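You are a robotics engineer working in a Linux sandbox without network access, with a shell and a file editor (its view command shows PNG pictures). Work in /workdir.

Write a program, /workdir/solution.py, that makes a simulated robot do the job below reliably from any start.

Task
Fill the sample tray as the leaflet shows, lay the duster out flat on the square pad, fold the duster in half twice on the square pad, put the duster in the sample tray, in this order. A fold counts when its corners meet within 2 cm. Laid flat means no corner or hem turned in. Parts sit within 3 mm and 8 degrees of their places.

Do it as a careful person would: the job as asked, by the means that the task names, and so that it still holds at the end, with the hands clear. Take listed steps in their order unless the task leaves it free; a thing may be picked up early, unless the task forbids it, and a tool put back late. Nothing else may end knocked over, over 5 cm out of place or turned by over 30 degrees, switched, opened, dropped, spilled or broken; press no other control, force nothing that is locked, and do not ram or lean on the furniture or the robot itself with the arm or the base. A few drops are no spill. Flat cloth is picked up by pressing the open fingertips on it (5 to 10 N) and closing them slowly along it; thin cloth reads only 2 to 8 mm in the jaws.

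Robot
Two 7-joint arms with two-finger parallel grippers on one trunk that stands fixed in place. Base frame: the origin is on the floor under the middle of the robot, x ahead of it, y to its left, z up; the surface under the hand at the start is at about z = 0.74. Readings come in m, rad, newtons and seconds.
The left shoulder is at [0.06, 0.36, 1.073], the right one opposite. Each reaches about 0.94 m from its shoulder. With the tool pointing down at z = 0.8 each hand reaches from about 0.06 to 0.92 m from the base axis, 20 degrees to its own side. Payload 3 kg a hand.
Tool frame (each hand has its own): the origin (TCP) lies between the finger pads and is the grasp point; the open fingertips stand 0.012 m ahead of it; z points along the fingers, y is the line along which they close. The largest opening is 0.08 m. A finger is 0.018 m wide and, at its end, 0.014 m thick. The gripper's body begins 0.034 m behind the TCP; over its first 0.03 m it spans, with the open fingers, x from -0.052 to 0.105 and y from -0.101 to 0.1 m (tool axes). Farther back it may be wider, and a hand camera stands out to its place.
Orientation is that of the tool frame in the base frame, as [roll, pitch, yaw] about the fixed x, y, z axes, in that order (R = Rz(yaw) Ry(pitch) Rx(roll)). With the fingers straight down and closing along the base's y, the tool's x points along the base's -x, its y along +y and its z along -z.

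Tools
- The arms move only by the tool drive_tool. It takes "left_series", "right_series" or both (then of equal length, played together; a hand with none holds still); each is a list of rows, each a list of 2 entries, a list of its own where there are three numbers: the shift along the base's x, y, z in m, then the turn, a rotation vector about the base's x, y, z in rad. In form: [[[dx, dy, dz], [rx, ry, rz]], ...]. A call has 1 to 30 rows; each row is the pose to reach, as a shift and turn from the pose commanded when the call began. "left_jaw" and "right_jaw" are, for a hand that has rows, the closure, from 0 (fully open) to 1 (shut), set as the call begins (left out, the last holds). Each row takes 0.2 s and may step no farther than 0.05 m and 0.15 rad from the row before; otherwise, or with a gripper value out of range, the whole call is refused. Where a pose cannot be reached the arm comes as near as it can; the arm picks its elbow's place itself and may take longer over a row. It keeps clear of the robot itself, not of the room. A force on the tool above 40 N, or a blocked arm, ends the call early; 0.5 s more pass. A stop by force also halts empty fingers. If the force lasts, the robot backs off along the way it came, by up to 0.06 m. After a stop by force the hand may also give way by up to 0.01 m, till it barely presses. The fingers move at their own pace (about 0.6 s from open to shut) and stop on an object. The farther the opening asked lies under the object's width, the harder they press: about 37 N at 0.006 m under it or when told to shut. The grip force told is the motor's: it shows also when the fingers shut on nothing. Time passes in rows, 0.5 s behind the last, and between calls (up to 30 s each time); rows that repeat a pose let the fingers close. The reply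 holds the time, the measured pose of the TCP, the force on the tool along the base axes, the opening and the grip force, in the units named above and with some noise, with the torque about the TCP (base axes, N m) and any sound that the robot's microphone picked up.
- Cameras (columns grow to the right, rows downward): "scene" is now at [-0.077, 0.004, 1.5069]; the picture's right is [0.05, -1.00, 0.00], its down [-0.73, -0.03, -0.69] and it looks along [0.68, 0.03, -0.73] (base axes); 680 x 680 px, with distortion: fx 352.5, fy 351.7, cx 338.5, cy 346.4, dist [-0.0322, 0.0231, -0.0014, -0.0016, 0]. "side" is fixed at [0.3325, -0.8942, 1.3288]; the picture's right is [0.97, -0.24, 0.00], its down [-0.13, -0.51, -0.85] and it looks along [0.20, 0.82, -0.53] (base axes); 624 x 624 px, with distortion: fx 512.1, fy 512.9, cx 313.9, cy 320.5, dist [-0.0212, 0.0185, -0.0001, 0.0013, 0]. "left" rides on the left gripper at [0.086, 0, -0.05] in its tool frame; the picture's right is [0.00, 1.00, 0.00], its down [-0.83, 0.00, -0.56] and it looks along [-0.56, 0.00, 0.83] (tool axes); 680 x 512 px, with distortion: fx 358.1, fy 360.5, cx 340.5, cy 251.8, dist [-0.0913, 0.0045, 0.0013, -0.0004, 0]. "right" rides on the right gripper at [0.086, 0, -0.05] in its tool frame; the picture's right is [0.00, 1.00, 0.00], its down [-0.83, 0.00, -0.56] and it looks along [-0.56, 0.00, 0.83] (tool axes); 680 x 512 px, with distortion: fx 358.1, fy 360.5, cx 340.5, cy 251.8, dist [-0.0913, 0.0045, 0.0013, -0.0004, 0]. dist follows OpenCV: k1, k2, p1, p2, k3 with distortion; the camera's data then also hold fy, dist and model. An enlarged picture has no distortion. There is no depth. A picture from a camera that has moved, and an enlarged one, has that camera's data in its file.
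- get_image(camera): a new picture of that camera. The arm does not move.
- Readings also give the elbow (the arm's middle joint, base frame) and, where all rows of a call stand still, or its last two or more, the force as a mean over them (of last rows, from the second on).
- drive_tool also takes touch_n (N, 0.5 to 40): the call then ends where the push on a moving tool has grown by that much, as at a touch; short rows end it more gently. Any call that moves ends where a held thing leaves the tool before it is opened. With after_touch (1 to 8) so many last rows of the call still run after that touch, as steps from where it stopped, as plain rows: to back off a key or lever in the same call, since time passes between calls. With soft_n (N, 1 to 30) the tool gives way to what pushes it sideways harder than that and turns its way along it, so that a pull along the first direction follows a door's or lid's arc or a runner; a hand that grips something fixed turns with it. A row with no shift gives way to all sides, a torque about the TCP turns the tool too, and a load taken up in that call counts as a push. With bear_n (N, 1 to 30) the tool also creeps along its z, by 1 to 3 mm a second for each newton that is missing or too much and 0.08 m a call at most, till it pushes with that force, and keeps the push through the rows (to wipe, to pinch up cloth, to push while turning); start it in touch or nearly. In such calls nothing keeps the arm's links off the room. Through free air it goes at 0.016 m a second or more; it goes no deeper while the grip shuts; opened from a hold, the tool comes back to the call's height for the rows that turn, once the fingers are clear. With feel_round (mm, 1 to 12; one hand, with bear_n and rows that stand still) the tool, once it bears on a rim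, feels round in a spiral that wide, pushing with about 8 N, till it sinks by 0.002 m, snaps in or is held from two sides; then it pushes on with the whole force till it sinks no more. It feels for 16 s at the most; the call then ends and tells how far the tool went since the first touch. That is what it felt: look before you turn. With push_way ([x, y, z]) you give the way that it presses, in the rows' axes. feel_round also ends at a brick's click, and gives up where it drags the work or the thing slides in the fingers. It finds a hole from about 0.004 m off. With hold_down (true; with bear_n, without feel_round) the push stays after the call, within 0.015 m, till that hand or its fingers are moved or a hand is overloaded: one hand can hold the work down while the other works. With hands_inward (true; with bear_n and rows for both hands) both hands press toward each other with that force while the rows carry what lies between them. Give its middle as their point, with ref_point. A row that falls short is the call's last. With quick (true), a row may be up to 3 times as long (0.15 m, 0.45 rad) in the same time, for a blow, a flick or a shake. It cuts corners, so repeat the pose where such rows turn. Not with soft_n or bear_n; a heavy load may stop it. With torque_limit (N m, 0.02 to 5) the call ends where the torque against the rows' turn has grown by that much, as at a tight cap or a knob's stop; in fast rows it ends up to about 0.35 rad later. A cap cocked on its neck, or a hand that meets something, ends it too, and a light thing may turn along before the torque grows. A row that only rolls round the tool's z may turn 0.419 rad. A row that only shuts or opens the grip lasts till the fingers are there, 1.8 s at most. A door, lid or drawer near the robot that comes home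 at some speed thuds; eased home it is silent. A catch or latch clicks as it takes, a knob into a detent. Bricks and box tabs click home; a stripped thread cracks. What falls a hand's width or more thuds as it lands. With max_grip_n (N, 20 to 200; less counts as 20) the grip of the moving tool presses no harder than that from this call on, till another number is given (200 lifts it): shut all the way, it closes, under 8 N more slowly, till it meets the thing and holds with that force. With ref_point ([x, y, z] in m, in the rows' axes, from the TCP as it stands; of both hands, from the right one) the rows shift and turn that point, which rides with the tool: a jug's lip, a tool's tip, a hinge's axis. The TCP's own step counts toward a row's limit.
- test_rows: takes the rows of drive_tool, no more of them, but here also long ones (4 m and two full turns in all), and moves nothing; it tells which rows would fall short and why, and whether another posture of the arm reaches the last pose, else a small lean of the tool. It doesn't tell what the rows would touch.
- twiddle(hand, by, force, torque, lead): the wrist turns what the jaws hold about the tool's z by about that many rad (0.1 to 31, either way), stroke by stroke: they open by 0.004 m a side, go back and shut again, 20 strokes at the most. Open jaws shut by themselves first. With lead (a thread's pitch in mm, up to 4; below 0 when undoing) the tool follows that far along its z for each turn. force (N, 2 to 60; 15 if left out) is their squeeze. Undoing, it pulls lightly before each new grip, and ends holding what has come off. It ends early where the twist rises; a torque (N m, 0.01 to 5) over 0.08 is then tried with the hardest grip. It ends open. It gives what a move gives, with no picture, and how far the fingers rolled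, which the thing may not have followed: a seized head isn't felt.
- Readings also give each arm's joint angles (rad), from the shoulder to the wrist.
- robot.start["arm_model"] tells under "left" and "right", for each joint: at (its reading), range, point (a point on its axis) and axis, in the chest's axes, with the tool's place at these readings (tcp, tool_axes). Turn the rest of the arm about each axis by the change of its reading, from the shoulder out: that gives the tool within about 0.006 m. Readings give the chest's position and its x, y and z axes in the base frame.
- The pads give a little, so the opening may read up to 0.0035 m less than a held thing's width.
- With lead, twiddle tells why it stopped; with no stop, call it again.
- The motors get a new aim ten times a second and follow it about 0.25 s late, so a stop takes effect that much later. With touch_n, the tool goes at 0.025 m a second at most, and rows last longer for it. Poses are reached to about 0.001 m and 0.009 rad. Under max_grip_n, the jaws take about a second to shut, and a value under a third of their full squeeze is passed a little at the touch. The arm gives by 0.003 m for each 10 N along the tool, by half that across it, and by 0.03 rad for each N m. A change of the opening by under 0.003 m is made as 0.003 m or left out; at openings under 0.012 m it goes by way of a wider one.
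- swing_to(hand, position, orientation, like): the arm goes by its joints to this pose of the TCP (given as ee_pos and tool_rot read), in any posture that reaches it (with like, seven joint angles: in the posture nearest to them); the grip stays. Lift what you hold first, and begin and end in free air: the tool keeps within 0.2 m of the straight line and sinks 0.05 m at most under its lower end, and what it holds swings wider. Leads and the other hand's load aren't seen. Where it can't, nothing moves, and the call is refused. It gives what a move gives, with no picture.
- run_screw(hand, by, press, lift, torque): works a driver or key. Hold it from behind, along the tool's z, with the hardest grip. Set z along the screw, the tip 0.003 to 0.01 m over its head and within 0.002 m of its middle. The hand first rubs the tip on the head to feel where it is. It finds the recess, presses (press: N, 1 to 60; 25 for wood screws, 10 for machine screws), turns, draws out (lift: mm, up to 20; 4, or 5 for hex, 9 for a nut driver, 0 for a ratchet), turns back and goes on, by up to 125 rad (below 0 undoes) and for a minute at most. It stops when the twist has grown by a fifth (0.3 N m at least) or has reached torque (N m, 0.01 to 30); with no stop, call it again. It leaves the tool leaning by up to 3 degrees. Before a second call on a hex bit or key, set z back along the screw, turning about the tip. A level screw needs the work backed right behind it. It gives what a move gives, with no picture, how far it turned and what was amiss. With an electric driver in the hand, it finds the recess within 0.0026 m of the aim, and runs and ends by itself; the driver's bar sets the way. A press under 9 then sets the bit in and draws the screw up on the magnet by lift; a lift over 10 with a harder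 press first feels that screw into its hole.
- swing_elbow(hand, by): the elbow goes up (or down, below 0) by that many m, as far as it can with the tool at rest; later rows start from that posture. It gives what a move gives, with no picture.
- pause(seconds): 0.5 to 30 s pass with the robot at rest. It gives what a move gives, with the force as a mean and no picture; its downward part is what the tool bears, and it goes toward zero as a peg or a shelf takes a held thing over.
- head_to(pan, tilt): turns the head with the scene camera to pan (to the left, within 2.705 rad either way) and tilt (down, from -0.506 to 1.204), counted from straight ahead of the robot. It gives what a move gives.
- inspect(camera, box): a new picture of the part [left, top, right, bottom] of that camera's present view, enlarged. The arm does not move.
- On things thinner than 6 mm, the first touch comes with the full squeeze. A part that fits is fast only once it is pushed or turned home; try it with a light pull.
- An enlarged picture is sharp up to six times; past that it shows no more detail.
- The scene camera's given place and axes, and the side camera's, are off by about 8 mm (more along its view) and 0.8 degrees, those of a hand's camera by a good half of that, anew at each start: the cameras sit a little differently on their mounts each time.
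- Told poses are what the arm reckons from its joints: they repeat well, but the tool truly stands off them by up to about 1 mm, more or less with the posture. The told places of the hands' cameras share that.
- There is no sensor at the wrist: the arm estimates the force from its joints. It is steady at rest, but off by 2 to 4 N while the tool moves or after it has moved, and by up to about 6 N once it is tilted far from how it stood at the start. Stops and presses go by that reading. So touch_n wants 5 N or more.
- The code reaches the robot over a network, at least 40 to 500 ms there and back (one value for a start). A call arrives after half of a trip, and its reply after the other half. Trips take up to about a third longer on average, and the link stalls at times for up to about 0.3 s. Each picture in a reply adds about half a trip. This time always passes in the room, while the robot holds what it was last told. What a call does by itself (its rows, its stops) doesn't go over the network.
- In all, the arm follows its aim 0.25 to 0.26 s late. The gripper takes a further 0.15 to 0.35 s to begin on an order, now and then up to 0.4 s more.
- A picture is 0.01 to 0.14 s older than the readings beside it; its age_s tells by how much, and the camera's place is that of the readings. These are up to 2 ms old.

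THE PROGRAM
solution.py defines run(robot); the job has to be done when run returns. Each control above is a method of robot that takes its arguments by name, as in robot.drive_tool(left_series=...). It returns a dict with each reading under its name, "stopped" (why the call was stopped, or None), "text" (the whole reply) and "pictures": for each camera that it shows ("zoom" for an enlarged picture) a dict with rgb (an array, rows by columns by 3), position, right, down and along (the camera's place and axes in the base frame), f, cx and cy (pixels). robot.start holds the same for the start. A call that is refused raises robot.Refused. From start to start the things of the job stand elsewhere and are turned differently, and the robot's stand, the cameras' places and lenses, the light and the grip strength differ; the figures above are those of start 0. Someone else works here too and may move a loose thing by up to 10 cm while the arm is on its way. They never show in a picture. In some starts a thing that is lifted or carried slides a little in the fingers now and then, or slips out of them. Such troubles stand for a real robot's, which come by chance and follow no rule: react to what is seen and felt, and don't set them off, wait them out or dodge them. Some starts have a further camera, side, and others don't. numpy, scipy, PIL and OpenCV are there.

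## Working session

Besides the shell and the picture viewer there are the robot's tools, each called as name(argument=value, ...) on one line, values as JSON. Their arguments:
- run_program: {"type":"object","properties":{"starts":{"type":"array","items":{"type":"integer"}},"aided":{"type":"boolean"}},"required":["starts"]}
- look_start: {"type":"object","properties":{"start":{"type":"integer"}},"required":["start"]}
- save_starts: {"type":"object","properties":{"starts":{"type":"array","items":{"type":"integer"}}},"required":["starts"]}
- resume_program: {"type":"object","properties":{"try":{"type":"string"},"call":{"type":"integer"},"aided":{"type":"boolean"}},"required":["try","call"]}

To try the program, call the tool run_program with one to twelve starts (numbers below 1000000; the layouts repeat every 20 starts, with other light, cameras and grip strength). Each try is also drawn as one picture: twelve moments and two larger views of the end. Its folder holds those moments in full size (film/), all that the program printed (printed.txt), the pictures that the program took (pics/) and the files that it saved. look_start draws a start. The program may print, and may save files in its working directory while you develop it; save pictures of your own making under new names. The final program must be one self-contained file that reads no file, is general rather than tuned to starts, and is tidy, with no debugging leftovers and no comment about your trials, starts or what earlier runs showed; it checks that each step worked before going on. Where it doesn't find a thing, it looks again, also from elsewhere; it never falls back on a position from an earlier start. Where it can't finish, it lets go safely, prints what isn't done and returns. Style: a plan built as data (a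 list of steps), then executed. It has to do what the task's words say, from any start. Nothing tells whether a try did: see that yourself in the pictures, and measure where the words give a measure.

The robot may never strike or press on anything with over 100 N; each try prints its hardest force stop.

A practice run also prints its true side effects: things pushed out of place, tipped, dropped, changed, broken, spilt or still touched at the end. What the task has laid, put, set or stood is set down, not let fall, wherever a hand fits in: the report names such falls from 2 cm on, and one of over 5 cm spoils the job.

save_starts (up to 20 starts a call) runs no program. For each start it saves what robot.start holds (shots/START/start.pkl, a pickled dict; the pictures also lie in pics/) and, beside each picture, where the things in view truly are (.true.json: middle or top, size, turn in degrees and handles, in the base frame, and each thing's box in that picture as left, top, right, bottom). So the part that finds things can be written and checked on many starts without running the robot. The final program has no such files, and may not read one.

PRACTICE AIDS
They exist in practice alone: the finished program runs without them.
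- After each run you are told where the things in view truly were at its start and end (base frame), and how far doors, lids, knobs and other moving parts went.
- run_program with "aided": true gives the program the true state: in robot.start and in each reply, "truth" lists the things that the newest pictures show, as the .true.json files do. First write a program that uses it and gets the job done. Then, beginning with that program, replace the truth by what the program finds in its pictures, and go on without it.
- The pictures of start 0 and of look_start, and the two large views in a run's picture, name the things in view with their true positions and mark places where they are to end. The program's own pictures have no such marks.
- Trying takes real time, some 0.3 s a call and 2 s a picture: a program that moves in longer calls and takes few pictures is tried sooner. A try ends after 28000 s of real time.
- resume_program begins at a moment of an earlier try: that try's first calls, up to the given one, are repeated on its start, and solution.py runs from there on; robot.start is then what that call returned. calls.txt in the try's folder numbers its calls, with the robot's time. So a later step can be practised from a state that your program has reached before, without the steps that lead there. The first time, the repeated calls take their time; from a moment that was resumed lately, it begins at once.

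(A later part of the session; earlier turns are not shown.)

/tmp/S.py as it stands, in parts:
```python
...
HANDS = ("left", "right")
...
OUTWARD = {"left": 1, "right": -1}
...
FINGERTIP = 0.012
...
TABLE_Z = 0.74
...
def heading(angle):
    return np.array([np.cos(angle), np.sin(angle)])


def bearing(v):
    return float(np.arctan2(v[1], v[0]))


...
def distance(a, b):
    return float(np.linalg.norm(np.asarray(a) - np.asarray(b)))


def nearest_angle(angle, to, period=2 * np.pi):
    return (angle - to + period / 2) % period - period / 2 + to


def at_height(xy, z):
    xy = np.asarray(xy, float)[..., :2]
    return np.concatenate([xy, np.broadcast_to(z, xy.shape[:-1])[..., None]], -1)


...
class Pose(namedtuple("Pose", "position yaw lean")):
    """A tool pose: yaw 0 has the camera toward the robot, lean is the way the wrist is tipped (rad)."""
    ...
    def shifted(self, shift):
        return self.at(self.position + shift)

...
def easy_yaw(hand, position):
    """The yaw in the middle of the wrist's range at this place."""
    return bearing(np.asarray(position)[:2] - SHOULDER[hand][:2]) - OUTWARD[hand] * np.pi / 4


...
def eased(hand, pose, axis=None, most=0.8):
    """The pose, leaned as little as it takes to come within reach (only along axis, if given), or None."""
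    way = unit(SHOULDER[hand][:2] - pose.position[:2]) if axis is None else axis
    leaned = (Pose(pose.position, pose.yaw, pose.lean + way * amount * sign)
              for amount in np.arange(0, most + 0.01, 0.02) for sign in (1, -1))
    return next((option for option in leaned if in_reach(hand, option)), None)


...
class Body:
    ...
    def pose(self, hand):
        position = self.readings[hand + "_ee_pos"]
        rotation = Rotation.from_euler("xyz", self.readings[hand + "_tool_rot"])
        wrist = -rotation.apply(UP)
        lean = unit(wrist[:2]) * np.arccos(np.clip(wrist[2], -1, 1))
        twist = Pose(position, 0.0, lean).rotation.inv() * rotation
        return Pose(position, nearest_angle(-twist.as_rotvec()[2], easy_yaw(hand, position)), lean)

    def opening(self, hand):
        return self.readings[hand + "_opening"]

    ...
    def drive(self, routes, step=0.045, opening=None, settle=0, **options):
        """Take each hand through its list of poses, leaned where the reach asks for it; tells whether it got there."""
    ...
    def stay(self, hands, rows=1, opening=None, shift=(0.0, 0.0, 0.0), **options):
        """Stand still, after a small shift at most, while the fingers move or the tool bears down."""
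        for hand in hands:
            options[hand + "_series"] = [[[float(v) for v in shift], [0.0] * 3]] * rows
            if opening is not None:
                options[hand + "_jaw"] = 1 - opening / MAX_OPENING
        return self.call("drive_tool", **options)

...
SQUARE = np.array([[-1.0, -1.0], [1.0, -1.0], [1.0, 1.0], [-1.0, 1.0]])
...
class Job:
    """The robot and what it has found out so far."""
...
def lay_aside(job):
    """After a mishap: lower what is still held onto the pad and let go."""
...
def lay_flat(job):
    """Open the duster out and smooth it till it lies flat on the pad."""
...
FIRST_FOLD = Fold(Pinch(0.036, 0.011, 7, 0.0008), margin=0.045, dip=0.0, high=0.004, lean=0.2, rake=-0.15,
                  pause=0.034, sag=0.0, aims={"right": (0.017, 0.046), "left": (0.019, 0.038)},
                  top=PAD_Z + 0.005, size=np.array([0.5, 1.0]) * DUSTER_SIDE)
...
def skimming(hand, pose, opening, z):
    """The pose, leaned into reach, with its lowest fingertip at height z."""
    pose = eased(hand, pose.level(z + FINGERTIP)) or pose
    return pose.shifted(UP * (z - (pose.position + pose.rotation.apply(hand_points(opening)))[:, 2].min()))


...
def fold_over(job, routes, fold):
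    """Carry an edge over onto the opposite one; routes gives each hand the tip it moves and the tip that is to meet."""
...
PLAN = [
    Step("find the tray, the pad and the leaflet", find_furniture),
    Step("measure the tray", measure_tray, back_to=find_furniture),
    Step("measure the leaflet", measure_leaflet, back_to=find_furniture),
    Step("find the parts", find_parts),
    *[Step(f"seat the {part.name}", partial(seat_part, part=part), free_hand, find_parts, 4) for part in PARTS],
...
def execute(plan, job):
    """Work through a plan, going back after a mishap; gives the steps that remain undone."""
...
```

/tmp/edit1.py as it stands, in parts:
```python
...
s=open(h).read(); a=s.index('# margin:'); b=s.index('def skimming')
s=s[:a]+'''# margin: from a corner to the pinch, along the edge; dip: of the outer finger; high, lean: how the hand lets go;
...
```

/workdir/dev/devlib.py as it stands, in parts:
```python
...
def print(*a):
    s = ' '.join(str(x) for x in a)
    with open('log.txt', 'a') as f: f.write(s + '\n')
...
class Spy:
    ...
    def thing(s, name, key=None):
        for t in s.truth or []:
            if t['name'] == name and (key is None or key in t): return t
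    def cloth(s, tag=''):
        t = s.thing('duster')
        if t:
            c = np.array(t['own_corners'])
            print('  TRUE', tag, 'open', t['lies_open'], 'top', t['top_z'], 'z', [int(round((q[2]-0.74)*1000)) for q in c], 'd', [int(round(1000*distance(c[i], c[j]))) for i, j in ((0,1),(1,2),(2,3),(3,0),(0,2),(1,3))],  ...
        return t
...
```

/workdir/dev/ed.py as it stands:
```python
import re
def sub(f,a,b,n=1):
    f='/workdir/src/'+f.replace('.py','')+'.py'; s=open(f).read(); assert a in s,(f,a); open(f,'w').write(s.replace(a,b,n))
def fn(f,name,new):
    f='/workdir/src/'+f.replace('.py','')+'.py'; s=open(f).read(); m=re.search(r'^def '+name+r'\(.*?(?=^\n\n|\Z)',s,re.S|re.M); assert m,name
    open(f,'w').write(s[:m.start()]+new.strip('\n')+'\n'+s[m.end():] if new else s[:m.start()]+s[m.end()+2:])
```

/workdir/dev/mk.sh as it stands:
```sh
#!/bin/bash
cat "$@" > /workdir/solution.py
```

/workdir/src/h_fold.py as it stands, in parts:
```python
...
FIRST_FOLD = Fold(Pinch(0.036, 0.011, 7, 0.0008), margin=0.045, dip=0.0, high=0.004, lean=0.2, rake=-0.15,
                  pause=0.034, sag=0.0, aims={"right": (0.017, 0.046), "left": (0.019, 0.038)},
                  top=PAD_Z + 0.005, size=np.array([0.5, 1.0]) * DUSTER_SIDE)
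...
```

```bash
cd /workdir/dev; sed -n '/STEP fold the duster in half [0-9]/,/ZOOM/p' ../runs/069_start153/log.txt | cut -c1-290 | head -30; cd ../runs; for d in 069*; do sed -n '/STEP fold the duster in half [0-9]/,/TRUE held/p' $d/log.txt | grep -m1 "bear_n" | grep -o "[LR]x7 \[[^]]*\]" | tr '\n' ' '; echo; done
```

```text
STEP fold the duster in half 91
   [92] t=199.8 drive_tool {'left_jaw': 0.0, 'right_jaw': 0.0} Lx11 [0.3805, 0.5988, 1.0297] F[-1.6, -0.6, -1.1] o=0.0797/0.1 Rx11 [0.3791, -0.5996, 1.03] F[1.8, 0.6, -1.9] o=0.08/0.1
   [93] t=201.1 head_to {'pan': 0.0, 'tilt': 0.87}
   [94] t=201.1 get_image {'camera': 'scene'}
   [95] t=201.1 inspect {'camera': 'scene', 'box': [210, 284, 326, 399]}
  TRUE before open 0.99 top 0.754 z [3, 5, 14, 11] d [267, 266, 261, 260, 371, 375] h375 [[0.714, 0.1, 0.743], [0.447, 0.092, 0.745], [0.448, 0.358, 0.754], [0.709, 0.36, 0.751]]
   [96] t=206.9 drive_tool {'right_jaw': 0.55, 'left_jaw': 0.55} Lx18 [0.4565, 0.3153, 0.8074] F[-0.6, -0.8, -0.7] o=0.0363/0.1 Rx18 [0.458, 0.1367, 0.8083] F[-0.6, 1.2, -1.1] o=0.0357/0.0
   [97] t=208.7 drive_tool {} Lx5 [0.4573, 0.3146, 0.7618] F[-0.6, -1.7, -0.3] o=0.0363/0.0 Rx5 [0.4576, 0.1387, 0.7613] F[3.3, -0.5, 0.8] o=0.0357/0.0
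   [98] t=210.8 drive_tool {'bear_n': 7} Lx7 [0.4571, 0.3144, 0.7549] F[-3.0, -0.9, 6.4] o=0.036/0.0 Rx7 [0.4579, 0.1392, 0.7551] F[1.7, -0.2, 6.7] o=0.036/0.1
   [99] t=212.4 drive_tool {'bear_n': 7, 'right_jaw': np.float64(0.61), 'left_jaw': np.float64(0.61)} Lx2 [0.4597, 0.3145, 0.755] F[-3.2, -0.7, 7.8] o=0.0307/0.0 Rx2 [0.4598, 0.1394, 0.7552] F[0.2, -0.4, 5.9] o=0.0307/0.0
   [100] t=214.0 drive_tool {'bear_n': 7, 'right_jaw': np.float64(0.67), 'left_jaw': np.float64(0.67)} Lx2 [0.4624, 0.3145, 0.7552] F[-3.1, -0.6, 7.4] o=0.0254/0.1 Rx2 [0.4621, 0.1397, 0.7553] F[0.4, 0.7, 7.6] o=0.0254/0.2
   [101] t=215.7 drive_tool {'bear_n': 7, 'right_jaw': np.float64(0.73), 'left_jaw': np.float64(0.73)} Lx2 [0.4646, 0.3141, 0.7551] F[-2.2, -0.7, 6.0] o=0.0214/0.0 Rx2 [0.4648, 0.14, 0.7552] F[0.8, 0.9, 8.6] o=0.0211/0.0
   [102] t=217.3 drive_tool {'bear_n': 7, 'right_jaw': np.float64(0.79), 'left_jaw': np.float64(0.79)} Lx2 [0.4668, 0.314, 0.7551] F[-1.8, -1.2, 4.8] o=0.0161/0.0 Rx2 [0.4662, 0.1401, 0.7555] F[-0.9, 0.9, 8.1] o=0.0158/0.1
   [103] t=218.5 drive_tool {'bear_n': 7, 'right_jaw': np.float64(0.85), 'left_jaw': np.float64(0.85)} Lx2 [0.4695, 0.3139, 0.7552] F[-5.5, -1.5, 8.6] o=0.0109/0.1 Rx2 [0.4689, 0.1398, 0.7551] F[-0.7, 2.2, 5.5] o=0.0115/0.1
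   [104] t=220.1 drive_tool {'bear_n': 7, 'right_jaw': 1.0, 'left_jaw': 1.0} Lx2 [0.4736, 0.3141, 0.7552] F[-2.6, -4.3, 8.2] o=0.0028/3.6 Rx2 [0.4732, 0.1398, 0.7553] F[0.0, -1.3, 9.8] o=0.0037/8.2
   [105] t=221.4 drive_tool {'right_jaw': 1.0, 'left_jaw': 1.0} Lx3 [0.4732, 0.3149, 0.7636] F[-0.7, -1.1, -3.2] o=0.0028/4.2 Rx3 [0.4736, 0.1382, 0.7623] F[2.7, -0.3, -2.9] o=0.0028/6.3
   [106] t=224.4 drive_tool {} Lx7 [0.6005, 0.319, 0.8324] F[-2.1, -0.6, -1.7] o=0.0028/4.5 Rx7 [0.5988, 0.1434, 0.8334] F[0.3, 0.7, 0.5] o=0.0028/6.2
   [107] t=226.3 drive_tool {} Lx6 [0.676, 0.3215, 0.7684] F[-1.9, -0.8, -1.1] o=0.0028/3.8 Rx6 [0.6732, 0.1453, 0.7647] F[1.4, -0.5, -0.6] o=0.0028/5.7
   [108] t=226.3 inspect {'camera': 'scene', 'box': [210, 284, 326, 399]}
  NOTE extra 0 272
  NOTE extra 2 270
  NOTE past [17. 22.]
   [109] t=228.5 drive_tool {} Lx5 [0.6878, 0.3222, 0.7688] F[-2.9, -1.7, -0.6] o=0.0028/4.2 Rx5 [0.6921, 0.1459, 0.7658] F[1.7, -0.8, -0.2] o=0.0028/5.8
  TRUE held open 0.5 top 0.778 z [3, 38, 34, 11] d [40, 242, 50, 260, 260, 248] h260 [[0.713, 0.1, 0.743], [0.699, 0.114, 0.778], [0.665, 0.354, 0.774], [0.709, 0.36, 0.751]]
   [110] t=230.1 drive_tool {'right_jaw': 0.625, 'left_jaw': 0.625} Lx2 [0.6876, 0.3219, 0.7687] F[-1.8, -1.5, -1.0] o=0.0298/0.1 Rx2 [0.6921, 0.1459, 0.7659] F[1.6, -1.0, 0.0] o=0.0298/0.0
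  TRUE opened open 0.5 top 0.762 z [3, 20, 10, 12] d [21, 255, 7, 260, 266, 249] h266 [[0.713, 0.1, 0.743], [0.717, 0.111, 0.76], [0.706, 0.366, 0.75], [0.709, 0.36, 0.752]]
   [111] t=232.2 drive_tool {} Lx7 [0.73, 0.3231, 0.7654] F[-1.1, -0.7, -2.3] o=0.0298/0.1 Rx7 [0.7278, 0.1463, 0.7699] F[1.2, 0.8, -0.8] o=0.0298/0.1
  TRUE swept open 0.51 top 0.759 z [3, 14, 4, 5] d [15, 260, 7, 261, 267, 253] h267 [[0.713, 0.1, 0.743], [0.72, 0.108, 0.754], [0.707, 0.367, 0.744], [0.711, 0.361, 0.745]]
   [112] t=233.5 drive_tool {} Lx1 [0.7301, 0.3231, 0.7999] F[-0.9, -0.6, -2.1] o=0.0298/0.0 Rx1 [0.7278, 0.1466, 0.8002] F[1.9, 0.0, -0.5] o=0.0298/0.1
   [113] t=235.6 drive_tool {'right_jaw': 1.0, 'left_jaw': 1.0} Lx3 [0.6581, 0.3314, 0.8061] F[-0.7, -0.6, -0.9] o=0.0/21.7 Rx3 [0.6576, 0.1265, 0.8061] F[2.1, 0.8, -1.3] o=0.0/22.0
Lx7 [0.4932, 0.3302, 0.755] Rx7 [0.4876, 0.1594, 0.7546] 
Lx7 [0.4061, 0.2071, 0.7558] Rx7 [0.422, 0.0388, 0.7559] 
Lx7 [0.4848, 0.1739, 0.7556] Rx7 [0.4826, -0.0057, 0.7561] 
Lx7 [0.4625, 0.1633, 0.7552] Rx7 [0.4616, -0.0069, 0.755] 
Lx7 [0.3984, 0.2628, 0.7557] Rx7 [0.4049, 0.0871, 0.7554] 

Lx7 [0.4023, 0.1147, 0.7563] Rx7 [0.4032, -0.0615, 0.7553] 
Lx7 [0.4607, 0.0704, 0.7553] Rx7 [0.4541, -0.1009, 0.7555] 
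Lx7 [0.4571, 0.3144, 0.7549] Rx7 [0.4579, 0.1392, 0.7551] 
Lx7 [0.3583, 0.2576, 0.7558] Rx7 [0.3498, 0.0874, 0.7554] 
Lx7 [0.4335, 0.2601, 0.755] Rx7 [0.4327, 0.0853, 0.7547] 
Lx7 [0.4648, 0.2559, 0.7554] Rx7 [0.4656, 0.0868, 0.7551] 
```

```bash
cd /workdir/dev; cat > /tmp/p.py <<'E'
from ed import *
sub('h_fold','"right": (0.017, 0.046), "left": (0.019, 0.038)','"right": (0.021, 0.045), "left": (0.018, 0.038)')
E
PYTHONPATH=. python /tmp/p.py; cat > e20.py <<'E'
import random
R=random.SystemRandom()
def check_fold(job,unfolded,fold): pass
strict_flat=is_flat
def TC(job,order=None):
    c=np.array(job.body.robot.thing('duster')['own_corners'])
    return c if order is None else c[order]
def fm(v): return '('+','.join('%4.0f'%(x*1000) for x in v)+')'
def state(job,order):
    c=TC(job,order); return {'right':(c[0],c[1]),'left':(c[3],c[2])}
def trial(job,order,kind):
    body=job.body; s0=state(job,order); side={'right':Y,'left':-Y}
    def P(hand,xy,z,lean=0.0,opening=0.03,turn=0.0):
        yaw=nearest_angle(bearing(side[hand]),easy_yaw(hand,xy))+turn*OUTWARD[hand]
        return skimming(hand,Pose(at_height(xy,0.76),yaw,X*lean),opening,TABLE_Z+z)
    par={}; mid={}
    if kind=='regrip':
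        op=R.choice((0.036,0.05)); 
        for h in HANDS: par[h]=dict(h=R.choice((0.005,0.0065,0.008)),back=R.choice((0.008,0.016,0.024)),op=op,goal=R.choice((-0.008,0.0,0.008)))
        at={h:s0[h][0][:2]+side[h]*0.042-X*par[h]['back'] for h in HANDS}
        def level(h,z):
            p=Pose(at_height(at[h],TABLE_Z+FINGERTIP+z),nearest_angle(bearing(side[h]),easy_yaw(h,at[h])))
            q=eased(h,p,heading(p.yaw),0.4) or p
            par[h]['lean']=np.linalg.norm(q.lean)
            return skimming(h,q,op,TABLE_Z+z)
        body.drive({h:[level(h,0.05)] for h in HANDS},opening=op)
        body.drive({h:[level(h,0.018),level(h,par[h]['h'])] for h in HANDS},step=0.012,settle=1)
        body.stay(HANDS,3,opening=0.0)
        g={h:body.pose(h) for h in HANDS}
        body.drive({h:[g[h].shifted([-0.01,0,0.02]),g[h].shifted([-0.04,0,0.04])] for h in HANDS},step=0.015,settle=1)
        mid=state(job,order)
        for h in HANDS: par[h]['o']=body.opening(h)
        for h in HANDS: par[h]['d']=par[h]['goal']-(s0[h][0][0]-s0[h][1][0])
        end={h:g[h].position[:2]+X*np.clip(par[h]['d'],-0.04,0.04)+Y*np.clip(s0[h][1][1]-s0[h][0][1]+0.003,-0.015,0.015) for h in HANDS}
        body.drive({h:[P(h,end[h]-X*0.015,0.022,0.1),P(h,end[h],0.011,0.2)] for h in HANDS},step=0.01,settle=1)
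        body.stay(HANDS,2,opening=0.03)
        body.drive({h:[P(h,end[h]+X*0.012,0.009,-0.15),P(h,end[h]+X*0.04,0.009,-0.15),P(h,end[h]+X*0.045,0.05)] for h in HANDS},step=0.008)
    else:
        far={h:max(s0[h][0][0],s0[h][1][0]) for h in HANDS}
        for h in HANDS: par[h]=dict(h=R.choice((0.005,0.006,0.007,0.008)))
        a,b={'roll':(-0.112,-0.137),'pull':(-0.07,-0.05),'peel':(0.018,-0.07)}[kind]
        at={h:np.array([(s0[h][0][0]+s0[h][1][0])/2 if kind!='peel' else far[h],s0[h][1][1]])+side[h]*0.045 for h in HANDS}
        body.drive({h:[P(h,at[h]+X*a,0.05,0,0.0)] for h in HANDS},opening=0.0)
        body.drive({h:[P(h,at[h]+X*a,0.015,0,0.0),P(h,at[h]+X*a,par[h]['h'],0,0.0),P(h,at[h]+X*a,par[h]['h'],0,0.0),P(h,at[h]+X*b,par[h]['h'],0,0.0),P(h,at[h]+X*b,par[h]['h'],0,0.0),P(h,at[h]+X*b,0.05,0,0.0)] for h in HANDS},step=0.008)
    s1=state(job,order)
    for h in HANDS:
        rel=lambda s:np.r_[s[h][0][:2]-s[h][1][:2],s[h][0][2]-TABLE_Z,s[h][1][2]-TABLE_Z]
        print('  EXP',kind,h[0],{k:round(v*1000,1) for k,v in par[h].items()},fm(rel(s0)),*(['mid top',fm(mid[h][0]-s0[h][0]),'bot',fm(mid[h][1]-s0[h][1])] if mid else []),'->',fm(rel(s1)),'bot',fm((s1[h][1]-s0[h][1])[:2]),body.robot.n)
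    return max(distance(s1[h][0][:2],s1[h][1][:2]) for h in HANDS)
@dev
def run(robot):
    global CAP,is_flat; CAP=1380
    is_flat=lambda shape: strict_flat(shape) or robot.n>110 and shape.spread>0.88 and shape.sides.min()>0.245
    job=Job(robot)
    execute([s for s in PLAN[:-4] if 'seat' not in s.name and 'parts' not in s.name and 'filled' not in s.name],job); print('frames',job.tray,job.pad,job.leaflet,job.body.camera_error)
    for cycle in range(4):
        try:
            c=TC(job); order=[int(np.argmax((c-c.mean(0))[:,:2]@w)) for w in SQUARE]
            print('STEP fold the duster in half',robot.n); fold_over(job,{"right":(0,1),"left":(3,2)},FIRST_FOLD); robot.cloth()
            print('STEP exp',robot.n)
            for kind in ('regrip',R.choice(('roll','pull')),'regrip','regrip','roll','regrip','peel'):
                if trial(job,order,kind)>0.07: break
        except Trouble as t: print('Could not',t); lay_aside(job)
        print('STEP lay',robot.n); lay_flat(job)
E
cd ..; dev/mk.sh src/*.py dev/devlib.py dev/e20.py; python -c "import solution"; grep -n "^SQUARE" src/*.py
```

```text
src/c_things.py:24:SQUARE = np.array([[-1.0, -1.0], [1.0, -1.0], [1.0, 1.0], [-1.0, 1.0]])
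```

run_program(starts=[140,146,149,153,155,160,169,173,165,166], aided=true)

```text
start 140: the program ran to its end; ended at 377 s after 157 calls; force stops 0; side effects: none; picture: runs/070_start140/film.png
truly, at the start (base frame, m): gold sample reflector middle [0.425, -0.36, 0.754], turned -36.0 degrees; white sample reflector middle [0.524, -0.363, 0.754], turned -171.0 degrees; silver sample reflector middle [0.629, -0.297, 0.754], turned -92.0 degrees; brown sample reflector middle [0.779, -0.44, 0.754], turned -75.0 degrees; black sample reflector middle [0.79, -0.361, 0.754], turned -107.0 degrees; blue sample lens middle [0.816, -0.209, 0.751], turned 6.0 degrees; pink sample lens middle [0.667, -0.404, 0.751], turned 147.0 degrees; red sample lens middle [0.707, -0.334, 0.751], turned 170.0 degrees; purple sample lens middle [0.43, -0.474, 0.751], turned 30.0 degrees; yellow sample lens middle [0.508, -0.426, 0.751], turned 78.0 degrees; green sample lens middle [0.795, -0.297, 0.751], turned 84.0 degrees; duster middle [0.693, 0.518, 0.754], its own corners [[0.639, 0.593, 0.741], [0.629, 0.509, 0.741], [0.766, 0.445, 0.742], [0.812, 0.573, 0.741]], 36% lying open; square pad top [0.6, 0.225, 0.742], turned -90.0 degrees; sample tray top [0.667, -0.11, 0.745], turned -90.0 degrees; sample tray middle [0.6, -0.11, 0.754], turned -90.0 degrees
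truly, at the end (base frame, m): gold sample reflector middle [0.425, -0.36, 0.754], turned -36.0 degrees; white sample reflector middle [0.524, -0.363, 0.754], turned -171.0 degrees; silver sample reflector middle [0.629, -0.297, 0.754], turned -92.0 degrees; brown sample reflector middle [0.779, -0.44, 0.754], turned -75.0 degrees; black sample reflector middle [0.79, -0.361, 0.754], turned -107.0 degrees; blue sample lens middle [0.816, -0.209, 0.751], turned 6.0 degrees; pink sample lens middle [0.667, -0.404, 0.751], turned 147.0 degrees; red sample lens middle [0.707, -0.334, 0.751], turned 170.0 degrees; purple sample lens middle [0.43, -0.474, 0.751], turned 30.0 degrees; yellow sample lens middle [0.508, -0.426, 0.751], turned 78.0 degrees; green sample lens middle [0.795, -0.297, 0.751], turned 84.0 degrees; duster middle [0.717, 0.245, 0.747], its own corners [[0.809, 0.303, 0.741], [0.722, 0.101, 0.746], [0.73, 0.106, 0.753], [0.809, 0.32, 0.742]], 46% lying open; square pad top [0.6, 0.225, 0.742], turned -90.0 degrees; sample tray top [0.667, -0.11, 0.745], turned -90.0 degrees; sample tray middle [0.6, -0.11, 0.754], turned -90.0 degrees; sample tray leaflet middle [0.958, -0.135, 0.873], turned -86.0 degrees
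EXC ^^^^^^^^^^^^^^
  File "solution.py", line 216, in call
    reply = getattr(self.robot, control)(**arguments)
  File "solution.py", line 1963, in g
    if time.time()-_T0>CAP: raise SystemError('real time cap')
                            ^^^^^^^^^^^^^^^^^^^^^^^^^^^^^^^^^^
SystemError: real time cap

start 146: the program ran to its end; ended at 314 s after 128 calls; force stops 2, the hardest at 40 N; side effects: none; picture: runs/070_start146/film.png
truly, at the start (base frame, m): gold sample reflector middle [0.518, -0.546, 0.754], turned -168.0 degrees; white sample reflector middle [0.451, -0.338, 0.754], turned -7.0 degrees; silver sample reflector middle [0.53, -0.448, 0.754], turned 41.0 degrees; brown sample reflector middle [0.664, -0.529, 0.754], turned 33.0 degrees; black sample reflector middle [0.694, -0.379, 0.754], turned -6.0 degrees; blue sample lens middle [0.427, -0.431, 0.751], turned -57.0 degrees; pink sample lens middle [0.532, -0.363, 0.751], turned -107.0 degrees; red sample lens middle [0.339, -0.449, 0.751], turned -4.0 degrees; purple sample lens middle [0.354, -0.385, 0.751], turned 97.0 degrees; yellow sample lens middle [0.389, -0.337, 0.751], turned -97.0 degrees; green sample lens middle [0.606, -0.384, 0.751], turned 66.0 degrees; duster middle [0.594, 0.476, 0.753], its own corners [[0.541, 0.539, 0.741], [0.518, 0.456, 0.742], [0.674, 0.396, 0.741], [0.636, 0.492, 0.748]], 39% lying open; square pad top [0.5, 0.175, 0.742], turned -90.0 degrees; sample tray top [0.567, -0.16, 0.745], turned -90.0 degrees; sample tray middle [0.5, -0.16, 0.754], turned -90.0 degrees; sample tray leaflet middle [0.856, -0.18, 0.873], turned -86.0 degrees
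truly, at the end (base frame, m): gold sample reflector middle [0.518, -0.546, 0.754], turned -168.0 degrees; white sample reflector middle [0.451, -0.338, 0.754], turned -7.0 degrees; silver sample reflector middle [0.53, -0.448, 0.754], turned 41.0 degrees; brown sample reflector middle [0.664, -0.529, 0.754], turned 33.0 degrees; black sample reflector middle [0.694, -0.379, 0.754], turned -6.0 degrees; blue sample lens middle [0.427, -0.431, 0.751], turned -57.0 degrees; pink sample lens middle [0.532, -0.363, 0.751], turned -107.0 degrees; red sample lens middle [0.339, -0.449, 0.751], turned -4.0 degrees; purple sample lens middle [0.354, -0.385, 0.751], turned 97.0 degrees; yellow sample lens middle [0.389, -0.337, 0.751], turned -97.0 degrees; green sample lens middle [0.606, -0.384, 0.751], turned 66.0 degrees; duster middle [0.488, 0.247, 0.75], its own corners [[0.508, 0.158, 0.755], [0.525, 0.231, 0.744], [0.421, 0.404, 0.741], [0.55, 0.174, 0.743]], 31% lying open; square pad top [0.5, 0.175, 0.742], turned -90.0 degrees; sample tray top [0.567, -0.16, 0.745], turned -90.0 degrees; sample tray middle [0.5, -0.16, 0.754], turned -90.0 degrees
EXC ^^^^^^^^^^^^^^
  File "solution.py", line 216, in call
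    reply = getattr(self.robot, control)(**arguments)
  File "solution.py", line 1963, in g
    if time.time()-_T0>CAP: raise SystemError('real time cap')
                            ^^^^^^^^^^^^^^^^^^^^^^^^^^^^^^^^^^
SystemError: real time cap

start 149: the program ran to its end; ended at 376 s after 180 calls; force stops 0; side effects: st cloth is still touched; picture: runs/070_start149/film.png
truly, at the start (base frame, m): gold sample reflector middle [0.403, -0.516, 0.754], turned 93.0 degrees; white sample reflector middle [0.588, -0.691, 0.754], turned 176.0 degrees; silver sample reflector middle [0.64, -0.62, 0.754], turned -170.0 degrees; brown sample reflector middle [0.352, -0.6, 0.754], turned -20.0 degrees; black sample reflector middle [0.592, -0.52, 0.754], turned -40.0 degrees; blue sample lens middle [0.444, -0.597, 0.751], turned -105.0 degrees; pink sample lens middle [0.464, -0.529, 0.751], turned -118.0 degrees; red sample lens middle [0.425, -0.712, 0.751], turned 39.0 degrees; purple sample lens middle [0.662, -0.501, 0.751], turned 139.0 degrees; yellow sample lens middle [0.525, -0.718, 0.751], turned -156.0 degrees; green sample lens middle [0.677, -0.557, 0.751], turned 18.0 degrees; duster middle [0.541, 0.327, 0.756], its own corners [[0.516, 0.395, 0.741], [0.475, 0.328, 0.742], [0.597, 0.248, 0.741], [0.651, 0.41, 0.745]], 37% lying open; square pad top [0.5, 0.025, 0.742], turned -90.0 degrees; sample tray top [0.567, -0.31, 0.745], turned -90.0 degrees
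truly, at the end (base frame, m): gold sample reflector middle [0.403, -0.516, 0.754], turned 93.0 degrees; white sample reflector middle [0.588, -0.691, 0.754], turned 176.0 degrees; silver sample reflector middle [0.64, -0.62, 0.754], turned -170.0 degrees; brown sample reflector middle [0.352, -0.6, 0.754], turned -20.0 degrees; black sample reflector middle [0.592, -0.52, 0.754], turned -40.0 degrees; blue sample lens middle [0.444, -0.597, 0.751], turned -105.0 degrees; pink sample lens middle [0.464, -0.529, 0.751], turned -118.0 degrees; red sample lens middle [0.425, -0.712, 0.751], turned 39.0 degrees; purple sample lens middle [0.662, -0.501, 0.751], turned 139.0 degrees; yellow sample lens middle [0.525, -0.718, 0.751], turned -156.0 degrees; green sample lens middle [0.677, -0.557, 0.751], turned 18.0 degrees; duster middle [0.324, 0.021, 0.961], its own corners [[0.316, -0.109, 0.92], [0.306, -0.101, 0.904], [0.31, 0.146, 0.892], [0.318, 0.15, 0.942]], 14% lying open; square pad top [0.5, 0.025, 0.742], turned -90.0 degrees; sample tray top [0.567, -0.31, 0.745], turned -90.0 degrees; sample tray middle [0.5, -0.31, 0.754], turned -90.0 degrees
EXC ^^^^^^^^^^^^^^
  File "solution.py", line 216, in call
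    reply = getattr(self.robot, control)(**arguments)
  File "solution.py", line 1963, in g
    if time.time()-_T0>CAP: raise SystemError('real time cap')
                            ^^^^^^^^^^^^^^^^^^^^^^^^^^^^^^^^^^
SystemError: real time cap

start 153: the program ran to its end; ended at 410 s after 195 calls; force stops 0; side effects: none; picture: runs/070_start153/film.png
truly, at the start (base frame, m): gold sample reflector middle [0.465, -0.304, 0.754], turned 103.0 degrees; white sample reflector middle [0.679, -0.359, 0.754], turned -10.0 degrees; silver sample reflector middle [0.539, -0.424, 0.754], turned -81.0 degrees; brown sample reflector middle [0.734, -0.429, 0.754], turned 148.0 degrees; black sample reflector middle [0.632, -0.454, 0.754], turned 172.0 degrees; blue sample lens middle [0.423, -0.377, 0.751], turned 22.0 degrees; pink sample lens middle [0.527, -0.485, 0.751], turned 3.0 degrees; red sample lens middle [0.43, -0.483, 0.751], turned -92.0 degrees; purple sample lens middle [0.815, -0.26, 0.751], turned 72.0 degrees; yellow sample lens middle [0.745, -0.353, 0.751], turned -120.0 degrees; green sample lens middle [0.537, -0.306, 0.751], turned -25.0 degrees; duster middle [0.65, 0.514, 0.756], its own corners [[0.545, 0.549, 0.741], [0.579, 0.503, 0.741], [0.739, 0.455, 0.741], [0.69, 0.639, 0.741]], 40% lying open; square pad top [0.6, 0.225, 0.742], turned -90.0 degrees; sample tray top [0.667, -0.11, 0.745], turned -90.0 degrees; sample tray middle [0.6, -0.11, 0.754], turned -90.0 degrees
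truly, at the end (base frame, m): gold sample reflector middle [0.465, -0.304, 0.754], turned 103.0 degrees; white sample reflector middle [0.679, -0.359, 0.754], turned -10.0 degrees; silver sample reflector middle [0.539, -0.424, 0.754], turned -81.0 degrees; brown sample reflector middle [0.734, -0.429, 0.754], turned 148.0 degrees; black sample reflector middle [0.632, -0.454, 0.754], turned 172.0 degrees; blue sample lens middle [0.423, -0.377, 0.751], turned 22.0 degrees; pink sample lens middle [0.527, -0.485, 0.751], turned 3.0 degrees; red sample lens middle [0.43, -0.483, 0.751], turned -92.0 degrees; purple sample lens middle [0.815, -0.26, 0.751], turned 72.0 degrees; yellow sample lens middle [0.745, -0.353, 0.751], turned -120.0 degrees; green sample lens middle [0.537, -0.306, 0.751], turned -25.0 degrees; duster middle [0.617, 0.224, 0.748], its own corners [[0.679, 0.097, 0.743], [0.628, 0.093, 0.745], [0.645, 0.348, 0.75], [0.66, 0.352, 0.743]], 43% lying open; square pad top [0.6, 0.225, 0.742], turned -90.0 degrees; sample tray top [0.667, -0.11, 0.745], turned -90.0 degrees; sample tray middle [0.6, -0.11, 0.754], turned -90.0 degrees
EXC ^^^^^^^^^^^^^^
  File "solution.py", line 216, in call
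    reply = getattr(self.robot, control)(**arguments)
  File "solution.py", line 1963, in g
    if time.time()-_T0>CAP: raise SystemError('real time cap')
                            ^^^^^^^^^^^^^^^^^^^^^^^^^^^^^^^^^^
SystemError: real time cap

start 155: the program ran to its end; ended at 383 s after 197 calls; force stops 1, the hardest at 40 N; side effects: st cloth is still touched; picture: runs/070_start155/film.png
truly, at the start (base frame, m): gold sample reflector middle [0.305, -0.511, 0.754], turned -112.0 degrees; white sample reflector middle [0.658, -0.481, 0.754], turned 69.0 degrees; silver sample reflector middle [0.303, -0.367, 0.754], turned -156.0 degrees; brown sample reflector middle [0.47, -0.423, 0.754], turned 136.0 degrees; black sample reflector middle [0.552, -0.384, 0.754], turned -141.0 degrees; blue sample lens middle [0.471, -0.504, 0.751], turned 141.0 degrees; pink sample lens middle [0.666, -0.418, 0.751], turned -154.0 degrees; red sample lens middle [0.387, -0.392, 0.751], turned 149.0 degrees; purple sample lens middle [0.446, -0.332, 0.751], turned 2.0 degrees; yellow sample lens middle [0.296, -0.426, 0.751], turned -89.0 degrees; green sample lens middle [0.539, -0.485, 0.751], turned 77.0 degrees; duster middle [0.515, 0.45, 0.754], its own corners [[0.459, 0.516, 0.741], [0.453, 0.433, 0.741], [0.586, 0.379, 0.742], [0.603, 0.548, 0.741]], 40% lying open; square pad top [0.45, 0.175, 0.742], turned -90.0 degrees; sample tray top [0.516, -0.16, 0.745], turned -90.0 degrees; sample tray leaflet middle [0.8, -0.211, 0.873], turned -90.0 degrees; sample tray middle [0.45, -0.16, 0.754], turned -90.0 degrees
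truly, at the end (base frame, m): gold sample reflector middle [0.305, -0.511, 0.754], turned -112.0 degrees; white sample reflector middle [0.658, -0.481, 0.754], turned 69.0 degrees; silver sample reflector middle [0.303, -0.367, 0.754], turned -156.0 degrees; brown sample reflector middle [0.47, -0.423, 0.754], turned 136.0 degrees; black sample reflector middle [0.552, -0.384, 0.754], turned -141.0 degrees; blue sample lens middle [0.471, -0.504, 0.751], turned 141.0 degrees; pink sample lens middle [0.666, -0.418, 0.751], turned -154.0 degrees; red sample lens middle [0.387, -0.392, 0.751], turned 149.0 degrees; purple sample lens middle [0.446, -0.332, 0.751], turned 2.0 degrees; yellow sample lens middle [0.296, -0.426, 0.751], turned -89.0 degrees; green sample lens middle [0.539, -0.485, 0.751], turned 77.0 degrees; duster middle [0.597, 0.183, 0.745], its own corners [[0.538, 0.281, 0.743], [0.55, 0.039, 0.744], [0.524, 0.062, 0.747], [0.565, 0.307, 0.76]], 50% lying open; square pad top [0.45, 0.175, 0.742], turned -90.0 degrees; sample tray top [0.516, -0.16, 0.745], turned -90.0 degrees; sample tray middle [0.45, -0.16, 0.754], turned -90.0 degrees; sample tray leaflet middle [0.8, -0.211, 0.873], turned -90.0 degrees
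EXC ^^^^^^^^^^^^^^
  File "solution.py", line 216, in call
    reply = getattr(self.robot, control)(**arguments)
  File "solution.py", line 1963, in g
    if time.time()-_T0>CAP: raise SystemError('real time cap')
                            ^^^^^^^^^^^^^^^^^^^^^^^^^^^^^^^^^^
SystemError: real time cap

start 160: the program ran to its end; ended at 351 s after 176 calls; force stops 0; side effects: st cloth is still touched; picture: runs/070_start160/film.png
truly, at the start (base frame, m): gold sample reflector middle [0.425, -0.36, 0.754], turned -36.0 degrees; white sample reflector middle [0.524, -0.363, 0.754], turned -171.0 degrees; silver sample reflector middle [0.629, -0.297, 0.754], turned -92.0 degrees; brown sample reflector middle [0.779, -0.44, 0.754], turned -75.0 degrees; black sample reflector middle [0.79, -0.361, 0.754], turned -107.0 degrees; blue sample lens middle [0.816, -0.209, 0.751], turned 6.0 degrees; pink sample lens middle [0.667, -0.404, 0.751], turned 147.0 degrees; red sample lens middle [0.707, -0.334, 0.751], turned 170.0 degrees; purple sample lens middle [0.43, -0.474, 0.751], turned 30.0 degrees; yellow sample lens middle [0.508, -0.426, 0.751], turned 78.0 degrees; green sample lens middle [0.795, -0.297, 0.751], turned 84.0 degrees; duster middle [0.693, 0.518, 0.754], its own corners [[0.639, 0.593, 0.741], [0.629, 0.509, 0.741], [0.766, 0.445, 0.742], [0.812, 0.573, 0.741]], 36% lying open; square pad top [0.6, 0.225, 0.742], turned -90.0 degrees; sample tray top [0.667, -0.11, 0.745], turned -90.0 degrees; sample tray middle [0.6, -0.11, 0.754], turned -90.0 degrees
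truly, at the end (base frame, m): gold sample reflector middle [0.425, -0.36, 0.754], turned -36.0 degrees; white sample reflector middle [0.524, -0.363, 0.754], turned -171.0 degrees; silver sample reflector middle [0.629, -0.297, 0.754], turned -92.0 degrees; brown sample reflector middle [0.779, -0.44, 0.754], turned -75.0 degrees; black sample reflector middle [0.79, -0.361, 0.754], turned -107.0 degrees; blue sample lens middle [0.816, -0.209, 0.751], turned 6.0 degrees; pink sample lens middle [0.667, -0.404, 0.751], turned 147.0 degrees; red sample lens middle [0.707, -0.334, 0.751], turned 170.0 degrees; purple sample lens middle [0.43, -0.474, 0.751], turned 30.0 degrees; yellow sample lens middle [0.508, -0.426, 0.751], turned 78.0 degrees; green sample lens middle [0.795, -0.297, 0.751], turned 84.0 degrees; duster middle [0.659, 0.237, 0.746], its own corners [[0.729, 0.362, 0.749], [0.702, 0.102, 0.752], [0.711, 0.106, 0.765], [0.712, 0.357, 0.748]], 47% lying open; square pad top [0.6, 0.225, 0.742], turned -90.0 degrees; sample tray top [0.667, -0.11, 0.745], turned -90.0 degrees; sample tray middle [0.6, -0.11, 0.754], turned -90.0 degrees; sample tray leaflet middle [0.958, -0.135, 0.873], turned -86.0 degrees
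EXC ^^^^^^^^^^^^^^
  File "solution.py", line 216, in call
    reply = getattr(self.robot, control)(**arguments)
  File "solution.py", line 1963, in g
    if time.time()-_T0>CAP: raise SystemError('real time cap')
                            ^^^^^^^^^^^^^^^^^^^^^^^^^^^^^^^^^^
SystemError: real time cap

start 169: the program ran to its end; ended at 405 s after 205 calls; force stops 1, the hardest at 40 N; side effects: st cloth is still touched; picture: runs/070_start169/film.png
truly, at the start (base frame, m): gold sample reflector middle [0.403, -0.516, 0.754], turned 93.0 degrees; white sample reflector middle [0.588, -0.691, 0.754], turned 176.0 degrees; silver sample reflector middle [0.64, -0.62, 0.754], turned -170.0 degrees; brown sample reflector middle [0.352, -0.6, 0.754], turned -20.0 degrees; black sample reflector middle [0.592, -0.52, 0.754], turned -40.0 degrees; blue sample lens middle [0.444, -0.597, 0.751], turned -105.0 degrees; pink sample lens middle [0.464, -0.529, 0.751], turned -118.0 degrees; red sample lens middle [0.425, -0.712, 0.751], turned 39.0 degrees; purple sample lens middle [0.662, -0.501, 0.751], turned 139.0 degrees; yellow sample lens middle [0.525, -0.718, 0.751], turned -156.0 degrees; green sample lens middle [0.677, -0.557, 0.751], turned 18.0 degrees; duster middle [0.541, 0.327, 0.756], its own corners [[0.516, 0.395, 0.741], [0.475, 0.328, 0.742], [0.597, 0.248, 0.741], [0.651, 0.41, 0.745]], 37% lying open; square pad top [0.5, 0.025, 0.742], turned -90.0 degrees; sample tray top [0.567, -0.31, 0.745], turned -90.0 degrees; sample tray middle [0.5, -0.31, 0.754], turned -90.0 degrees; sample tray leaflet middle [0.854, -0.266, 0.873], turned -96.0 degrees
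truly, at the end (base frame, m): gold sample reflector middle [0.403, -0.516, 0.754], turned 93.0 degrees; white sample reflector middle [0.588, -0.691, 0.754], turned 176.0 degrees; silver sample reflector middle [0.64, -0.62, 0.754], turned -170.0 degrees; brown sample reflector middle [0.352, -0.6, 0.754], turned -20.0 degrees; black sample reflector middle [0.592, -0.52, 0.754], turned -40.0 degrees; blue sample lens middle [0.444, -0.597, 0.751], turned -105.0 degrees; pink sample lens middle [0.464, -0.529, 0.751], turned -118.0 degrees; red sample lens middle [0.425, -0.712, 0.751], turned 39.0 degrees; purple sample lens middle [0.662, -0.501, 0.751], turned 139.0 degrees; yellow sample lens middle [0.525, -0.718, 0.751], turned -156.0 degrees; green sample lens middle [0.677, -0.557, 0.751], turned 18.0 degrees; duster middle [0.62, 0.037, 0.748], its own corners [[0.583, -0.101, 0.75], [0.544, -0.087, 0.752], [0.562, 0.175, 0.745], [0.572, 0.163, 0.743]], 48% lying open; square pad top [0.5, 0.025, 0.742], turned -90.0 degrees; sample tray top [0.567, -0.31, 0.745], turned -90.0 degrees; sample tray middle [0.5, -0.31, 0.754], turned -90.0 degrees
EXC ^^^^^^^^^^^^^^
  File "solution.py", line 216, in call
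    reply = getattr(self.robot, control)(**arguments)
  File "solution.py", line 1963, in g
    if time.time()-_T0>CAP: raise SystemError('real time cap')
                            ^^^^^^^^^^^^^^^^^^^^^^^^^^^^^^^^^^
SystemError: real time cap

start 173: the program ran to its end; ended at 381 s after 179 calls; force stops 1, the hardest at 40 N; side effects: st cloth is still touched; picture: runs/070_start173/film.png
truly, at the start (base frame, m): gold sample reflector middle [0.465, -0.304, 0.754], turned 103.0 degrees; white sample reflector middle [0.679, -0.359, 0.754], turned -10.0 degrees; silver sample reflector middle [0.539, -0.424, 0.754], turned -81.0 degrees; brown sample reflector middle [0.734, -0.429, 0.754], turned 148.0 degrees; black sample reflector middle [0.632, -0.454, 0.754], turned 172.0 degrees; blue sample lens middle [0.423, -0.377, 0.751], turned 22.0 degrees; pink sample lens middle [0.527, -0.485, 0.751], turned 3.0 degrees; red sample lens middle [0.43, -0.483, 0.751], turned -92.0 degrees; purple sample lens middle [0.815, -0.26, 0.751], turned 72.0 degrees; yellow sample lens middle [0.745, -0.353, 0.751], turned -120.0 degrees; green sample lens middle [0.537, -0.306, 0.751], turned -25.0 degrees; duster middle [0.65, 0.514, 0.756], its own corners [[0.545, 0.549, 0.741], [0.579, 0.503, 0.741], [0.739, 0.455, 0.741], [0.69, 0.639, 0.741]], 40% lying open; square pad top [0.6, 0.225, 0.742], turned -90.0 degrees; sample tray top [0.667, -0.11, 0.745], turned -90.0 degrees; sample tray middle [0.6, -0.11, 0.754], turned -90.0 degrees
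truly, at the end (base frame, m): gold sample reflector middle [0.465, -0.304, 0.754], turned 103.0 degrees; white sample reflector middle [0.679, -0.359, 0.754], turned -10.0 degrees; silver sample reflector middle [0.539, -0.424, 0.754], turned -81.0 degrees; brown sample reflector middle [0.734, -0.429, 0.754], turned 148.0 degrees; black sample reflector middle [0.632, -0.454, 0.754], turned 172.0 degrees; blue sample lens middle [0.423, -0.377, 0.751], turned 22.0 degrees; pink sample lens middle [0.527, -0.485, 0.751], turned 3.0 degrees; red sample lens middle [0.43, -0.483, 0.751], turned -92.0 degrees; purple sample lens middle [0.815, -0.26, 0.751], turned 72.0 degrees; yellow sample lens middle [0.745, -0.353, 0.751], turned -120.0 degrees; green sample lens middle [0.537, -0.306, 0.751], turned -25.0 degrees; duster middle [0.474, 0.38, 0.753], its own corners [[0.482, 0.299, 0.743], [0.496, 0.546, 0.756], [0.462, 0.418, 0.741], [0.479, 0.213, 0.743]], 42% lying open; square pad top [0.6, 0.225, 0.742], turned -90.0 degrees; sample tray top [0.667, -0.11, 0.745], turned -90.0 degrees; sample tray middle [0.6, -0.11, 0.754], turned -90.0 degrees; folded blue t-shirt middle [0.648, 0.873, 0.769], turned -89.0 degrees
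EXC ^^^^^^^^^^^^^^
  File "solution.py", line 216, in call
    reply = getattr(self.robot, control)(**arguments)
  File "solution.py", line 1963, in g
    if time.time()-_T0>CAP: raise SystemError('real time cap')
                            ^^^^^^^^^^^^^^^^^^^^^^^^^^^^^^^^^^
SystemError: real time cap

start 165: the program ran to its end; ended at 357 s after 169 calls; force stops 2, the hardest at 40 N; side effects: st cloth is still touched; picture: runs/070_start165/film.png
truly, at the start (base frame, m): gold sample reflector middle [0.662, -0.368, 0.754], turned -24.0 degrees; white sample reflector middle [0.564, -0.459, 0.754], turned 171.0 degrees; silver sample reflector middle [0.474, -0.375, 0.754], turned 46.0 degrees; brown sample reflector middle [0.493, -0.476, 0.754], turned -20.0 degrees; black sample reflector middle [0.553, -0.37, 0.754], turned -75.0 degrees; blue sample lens middle [0.528, -0.556, 0.751], turned 13.0 degrees; pink sample lens middle [0.312, -0.359, 0.751], turned 172.0 degrees; red sample lens middle [0.409, -0.381, 0.751], turned -80.0 degrees; purple sample lens middle [0.414, -0.431, 0.751], turned 4.0 degrees; yellow sample lens middle [0.585, -0.535, 0.751], turned -35.0 degrees; green sample lens middle [0.732, -0.387, 0.751], turned -2.0 degrees; duster middle [0.439, 0.455, 0.754], its own corners [[0.385, 0.526, 0.741], [0.363, 0.448, 0.741], [0.515, 0.386, 0.741], [0.49, 0.529, 0.741]], 39% lying open; square pad top [0.45, 0.175, 0.742], turned -90.0 degrees; sample tray top [0.517, -0.16, 0.745], turned -90.0 degrees; sample tray middle [0.45, -0.16, 0.754], turned -90.0 degrees; sample tray leaflet middle [0.78, -0.094, 0.873], turned -102.0 degrees
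truly, at the end (base frame, m): gold sample reflector middle [0.662, -0.368, 0.754], turned -24.0 degrees; white sample reflector middle [0.564, -0.459, 0.754], turned 171.0 degrees; silver sample reflector middle [0.474, -0.375, 0.754], turned 46.0 degrees; brown sample reflector middle [0.493, -0.476, 0.754], turned -20.0 degrees; black sample reflector middle [0.553, -0.37, 0.754], turned -75.0 degrees; blue sample lens middle [0.528, -0.556, 0.751], turned 13.0 degrees; pink sample lens middle [0.312, -0.359, 0.751], turned 172.0 degrees; red sample lens middle [0.409, -0.381, 0.751], turned -80.0 degrees; purple sample lens middle [0.414, -0.431, 0.751], turned 4.0 degrees; yellow sample lens middle [0.585, -0.535, 0.751], turned -35.0 degrees; duster middle [0.566, 0.184, 0.761], its own corners [[0.592, 0.314, 0.79], [0.598, 0.065, 0.779], [0.61, 0.072, 0.785], [0.586, 0.3, 0.802]], 28% lying open; square pad top [0.45, 0.175, 0.742], turned -90.0 degrees; sample tray top [0.517, -0.16, 0.745], turned -90.0 degrees; sample tray leaflet middle [0.78, -0.094, 0.873], turned -102.0 degrees; sample tray middle [0.45, -0.16, 0.754], turned -90.0 degrees
EXC ^^^^^^^^^^^^^^
  File "solution.py", line 216, in call
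    reply = getattr(self.robot, control)(**arguments)
  File "solution.py", line 1963, in g
    if time.time()-_T0>CAP: raise SystemError('real time cap')
                            ^^^^^^^^^^^^^^^^^^^^^^^^^^^^^^^^^^
SystemError: real time cap

start 166: the program ran to its end; ended at 370 s after 186 calls; force stops 0; side effects: st cloth is still touched; picture: runs/070_start166/film.png
truly, at the start (base frame, m): gold sample reflector middle [0.518, -0.546, 0.754], turned -168.0 degrees; white sample reflector middle [0.451, -0.338, 0.754], turned -7.0 degrees; silver sample reflector middle [0.53, -0.448, 0.754], turned 41.0 degrees; brown sample reflector middle [0.664, -0.529, 0.754], turned 33.0 degrees; black sample reflector middle [0.694, -0.379, 0.754], turned -6.0 degrees; blue sample lens middle [0.427, -0.431, 0.751], turned -57.0 degrees; pink sample lens middle [0.532, -0.363, 0.751], turned -107.0 degrees; red sample lens middle [0.339, -0.449, 0.751], turned -4.0 degrees; purple sample lens middle [0.354, -0.385, 0.751], turned 97.0 degrees; yellow sample lens middle [0.389, -0.337, 0.751], turned -97.0 degrees; green sample lens middle [0.606, -0.384, 0.751], turned 66.0 degrees; duster middle [0.594, 0.476, 0.753], its own corners [[0.541, 0.539, 0.741], [0.518, 0.456, 0.742], [0.674, 0.396, 0.741], [0.636, 0.492, 0.748]], 39% lying open; square pad top [0.5, 0.175, 0.742], turned -90.0 degrees; sample tray top [0.567, -0.16, 0.745], turned -90.0 degrees; sample tray middle [0.5, -0.16, 0.754], turned -90.0 degrees; sample tray leaflet middle [0.856, -0.18, 0.873], turned -86.0 degrees
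truly, at the end (base frame, m): gold sample reflector middle [0.518, -0.546, 0.754], turned -168.0 degrees; white sample reflector middle [0.451, -0.338, 0.754], turned -7.0 degrees; silver sample reflector middle [0.53, -0.448, 0.754], turned 41.0 degrees; brown sample reflector middle [0.664, -0.529, 0.754], turned 33.0 degrees; black sample reflector middle [0.694, -0.379, 0.754], turned -6.0 degrees; blue sample lens middle [0.427, -0.431, 0.751], turned -57.0 degrees; pink sample lens middle [0.532, -0.363, 0.751], turned -107.0 degrees; red sample lens middle [0.339, -0.449, 0.751], turned -4.0 degrees; purple sample lens middle [0.354, -0.385, 0.751], turned 97.0 degrees; yellow sample lens middle [0.389, -0.337, 0.751], turned -97.0 degrees; green sample lens middle [0.606, -0.384, 0.751], turned 66.0 degrees; duster middle [0.516, 0.172, 0.744], its own corners [[0.648, 0.042, 0.744], [0.394, 0.051, 0.749], [0.407, 0.296, 0.762], [0.639, 0.299, 0.748]], 93% lying open; square pad top [0.5, 0.175, 0.742], turned -90.0 degrees; sample tray top [0.567, -0.16, 0.745], turned -90.0 degrees; sample tray middle [0.5, -0.16, 0.754], turned -90.0 degrees
EXC ^^^^^^^^^^^^^^
  File "solution.py", line 216, in call
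    reply = getattr(self.robot, control)(**arguments)
  File "solution.py", line 1963, in g
    if time.time()-_T0>CAP: raise SystemError('real time cap')
                            ^^^^^^^^^^^^^^^^^^^^^^^^^^^^^^^^^^
SystemError: real time cap
```

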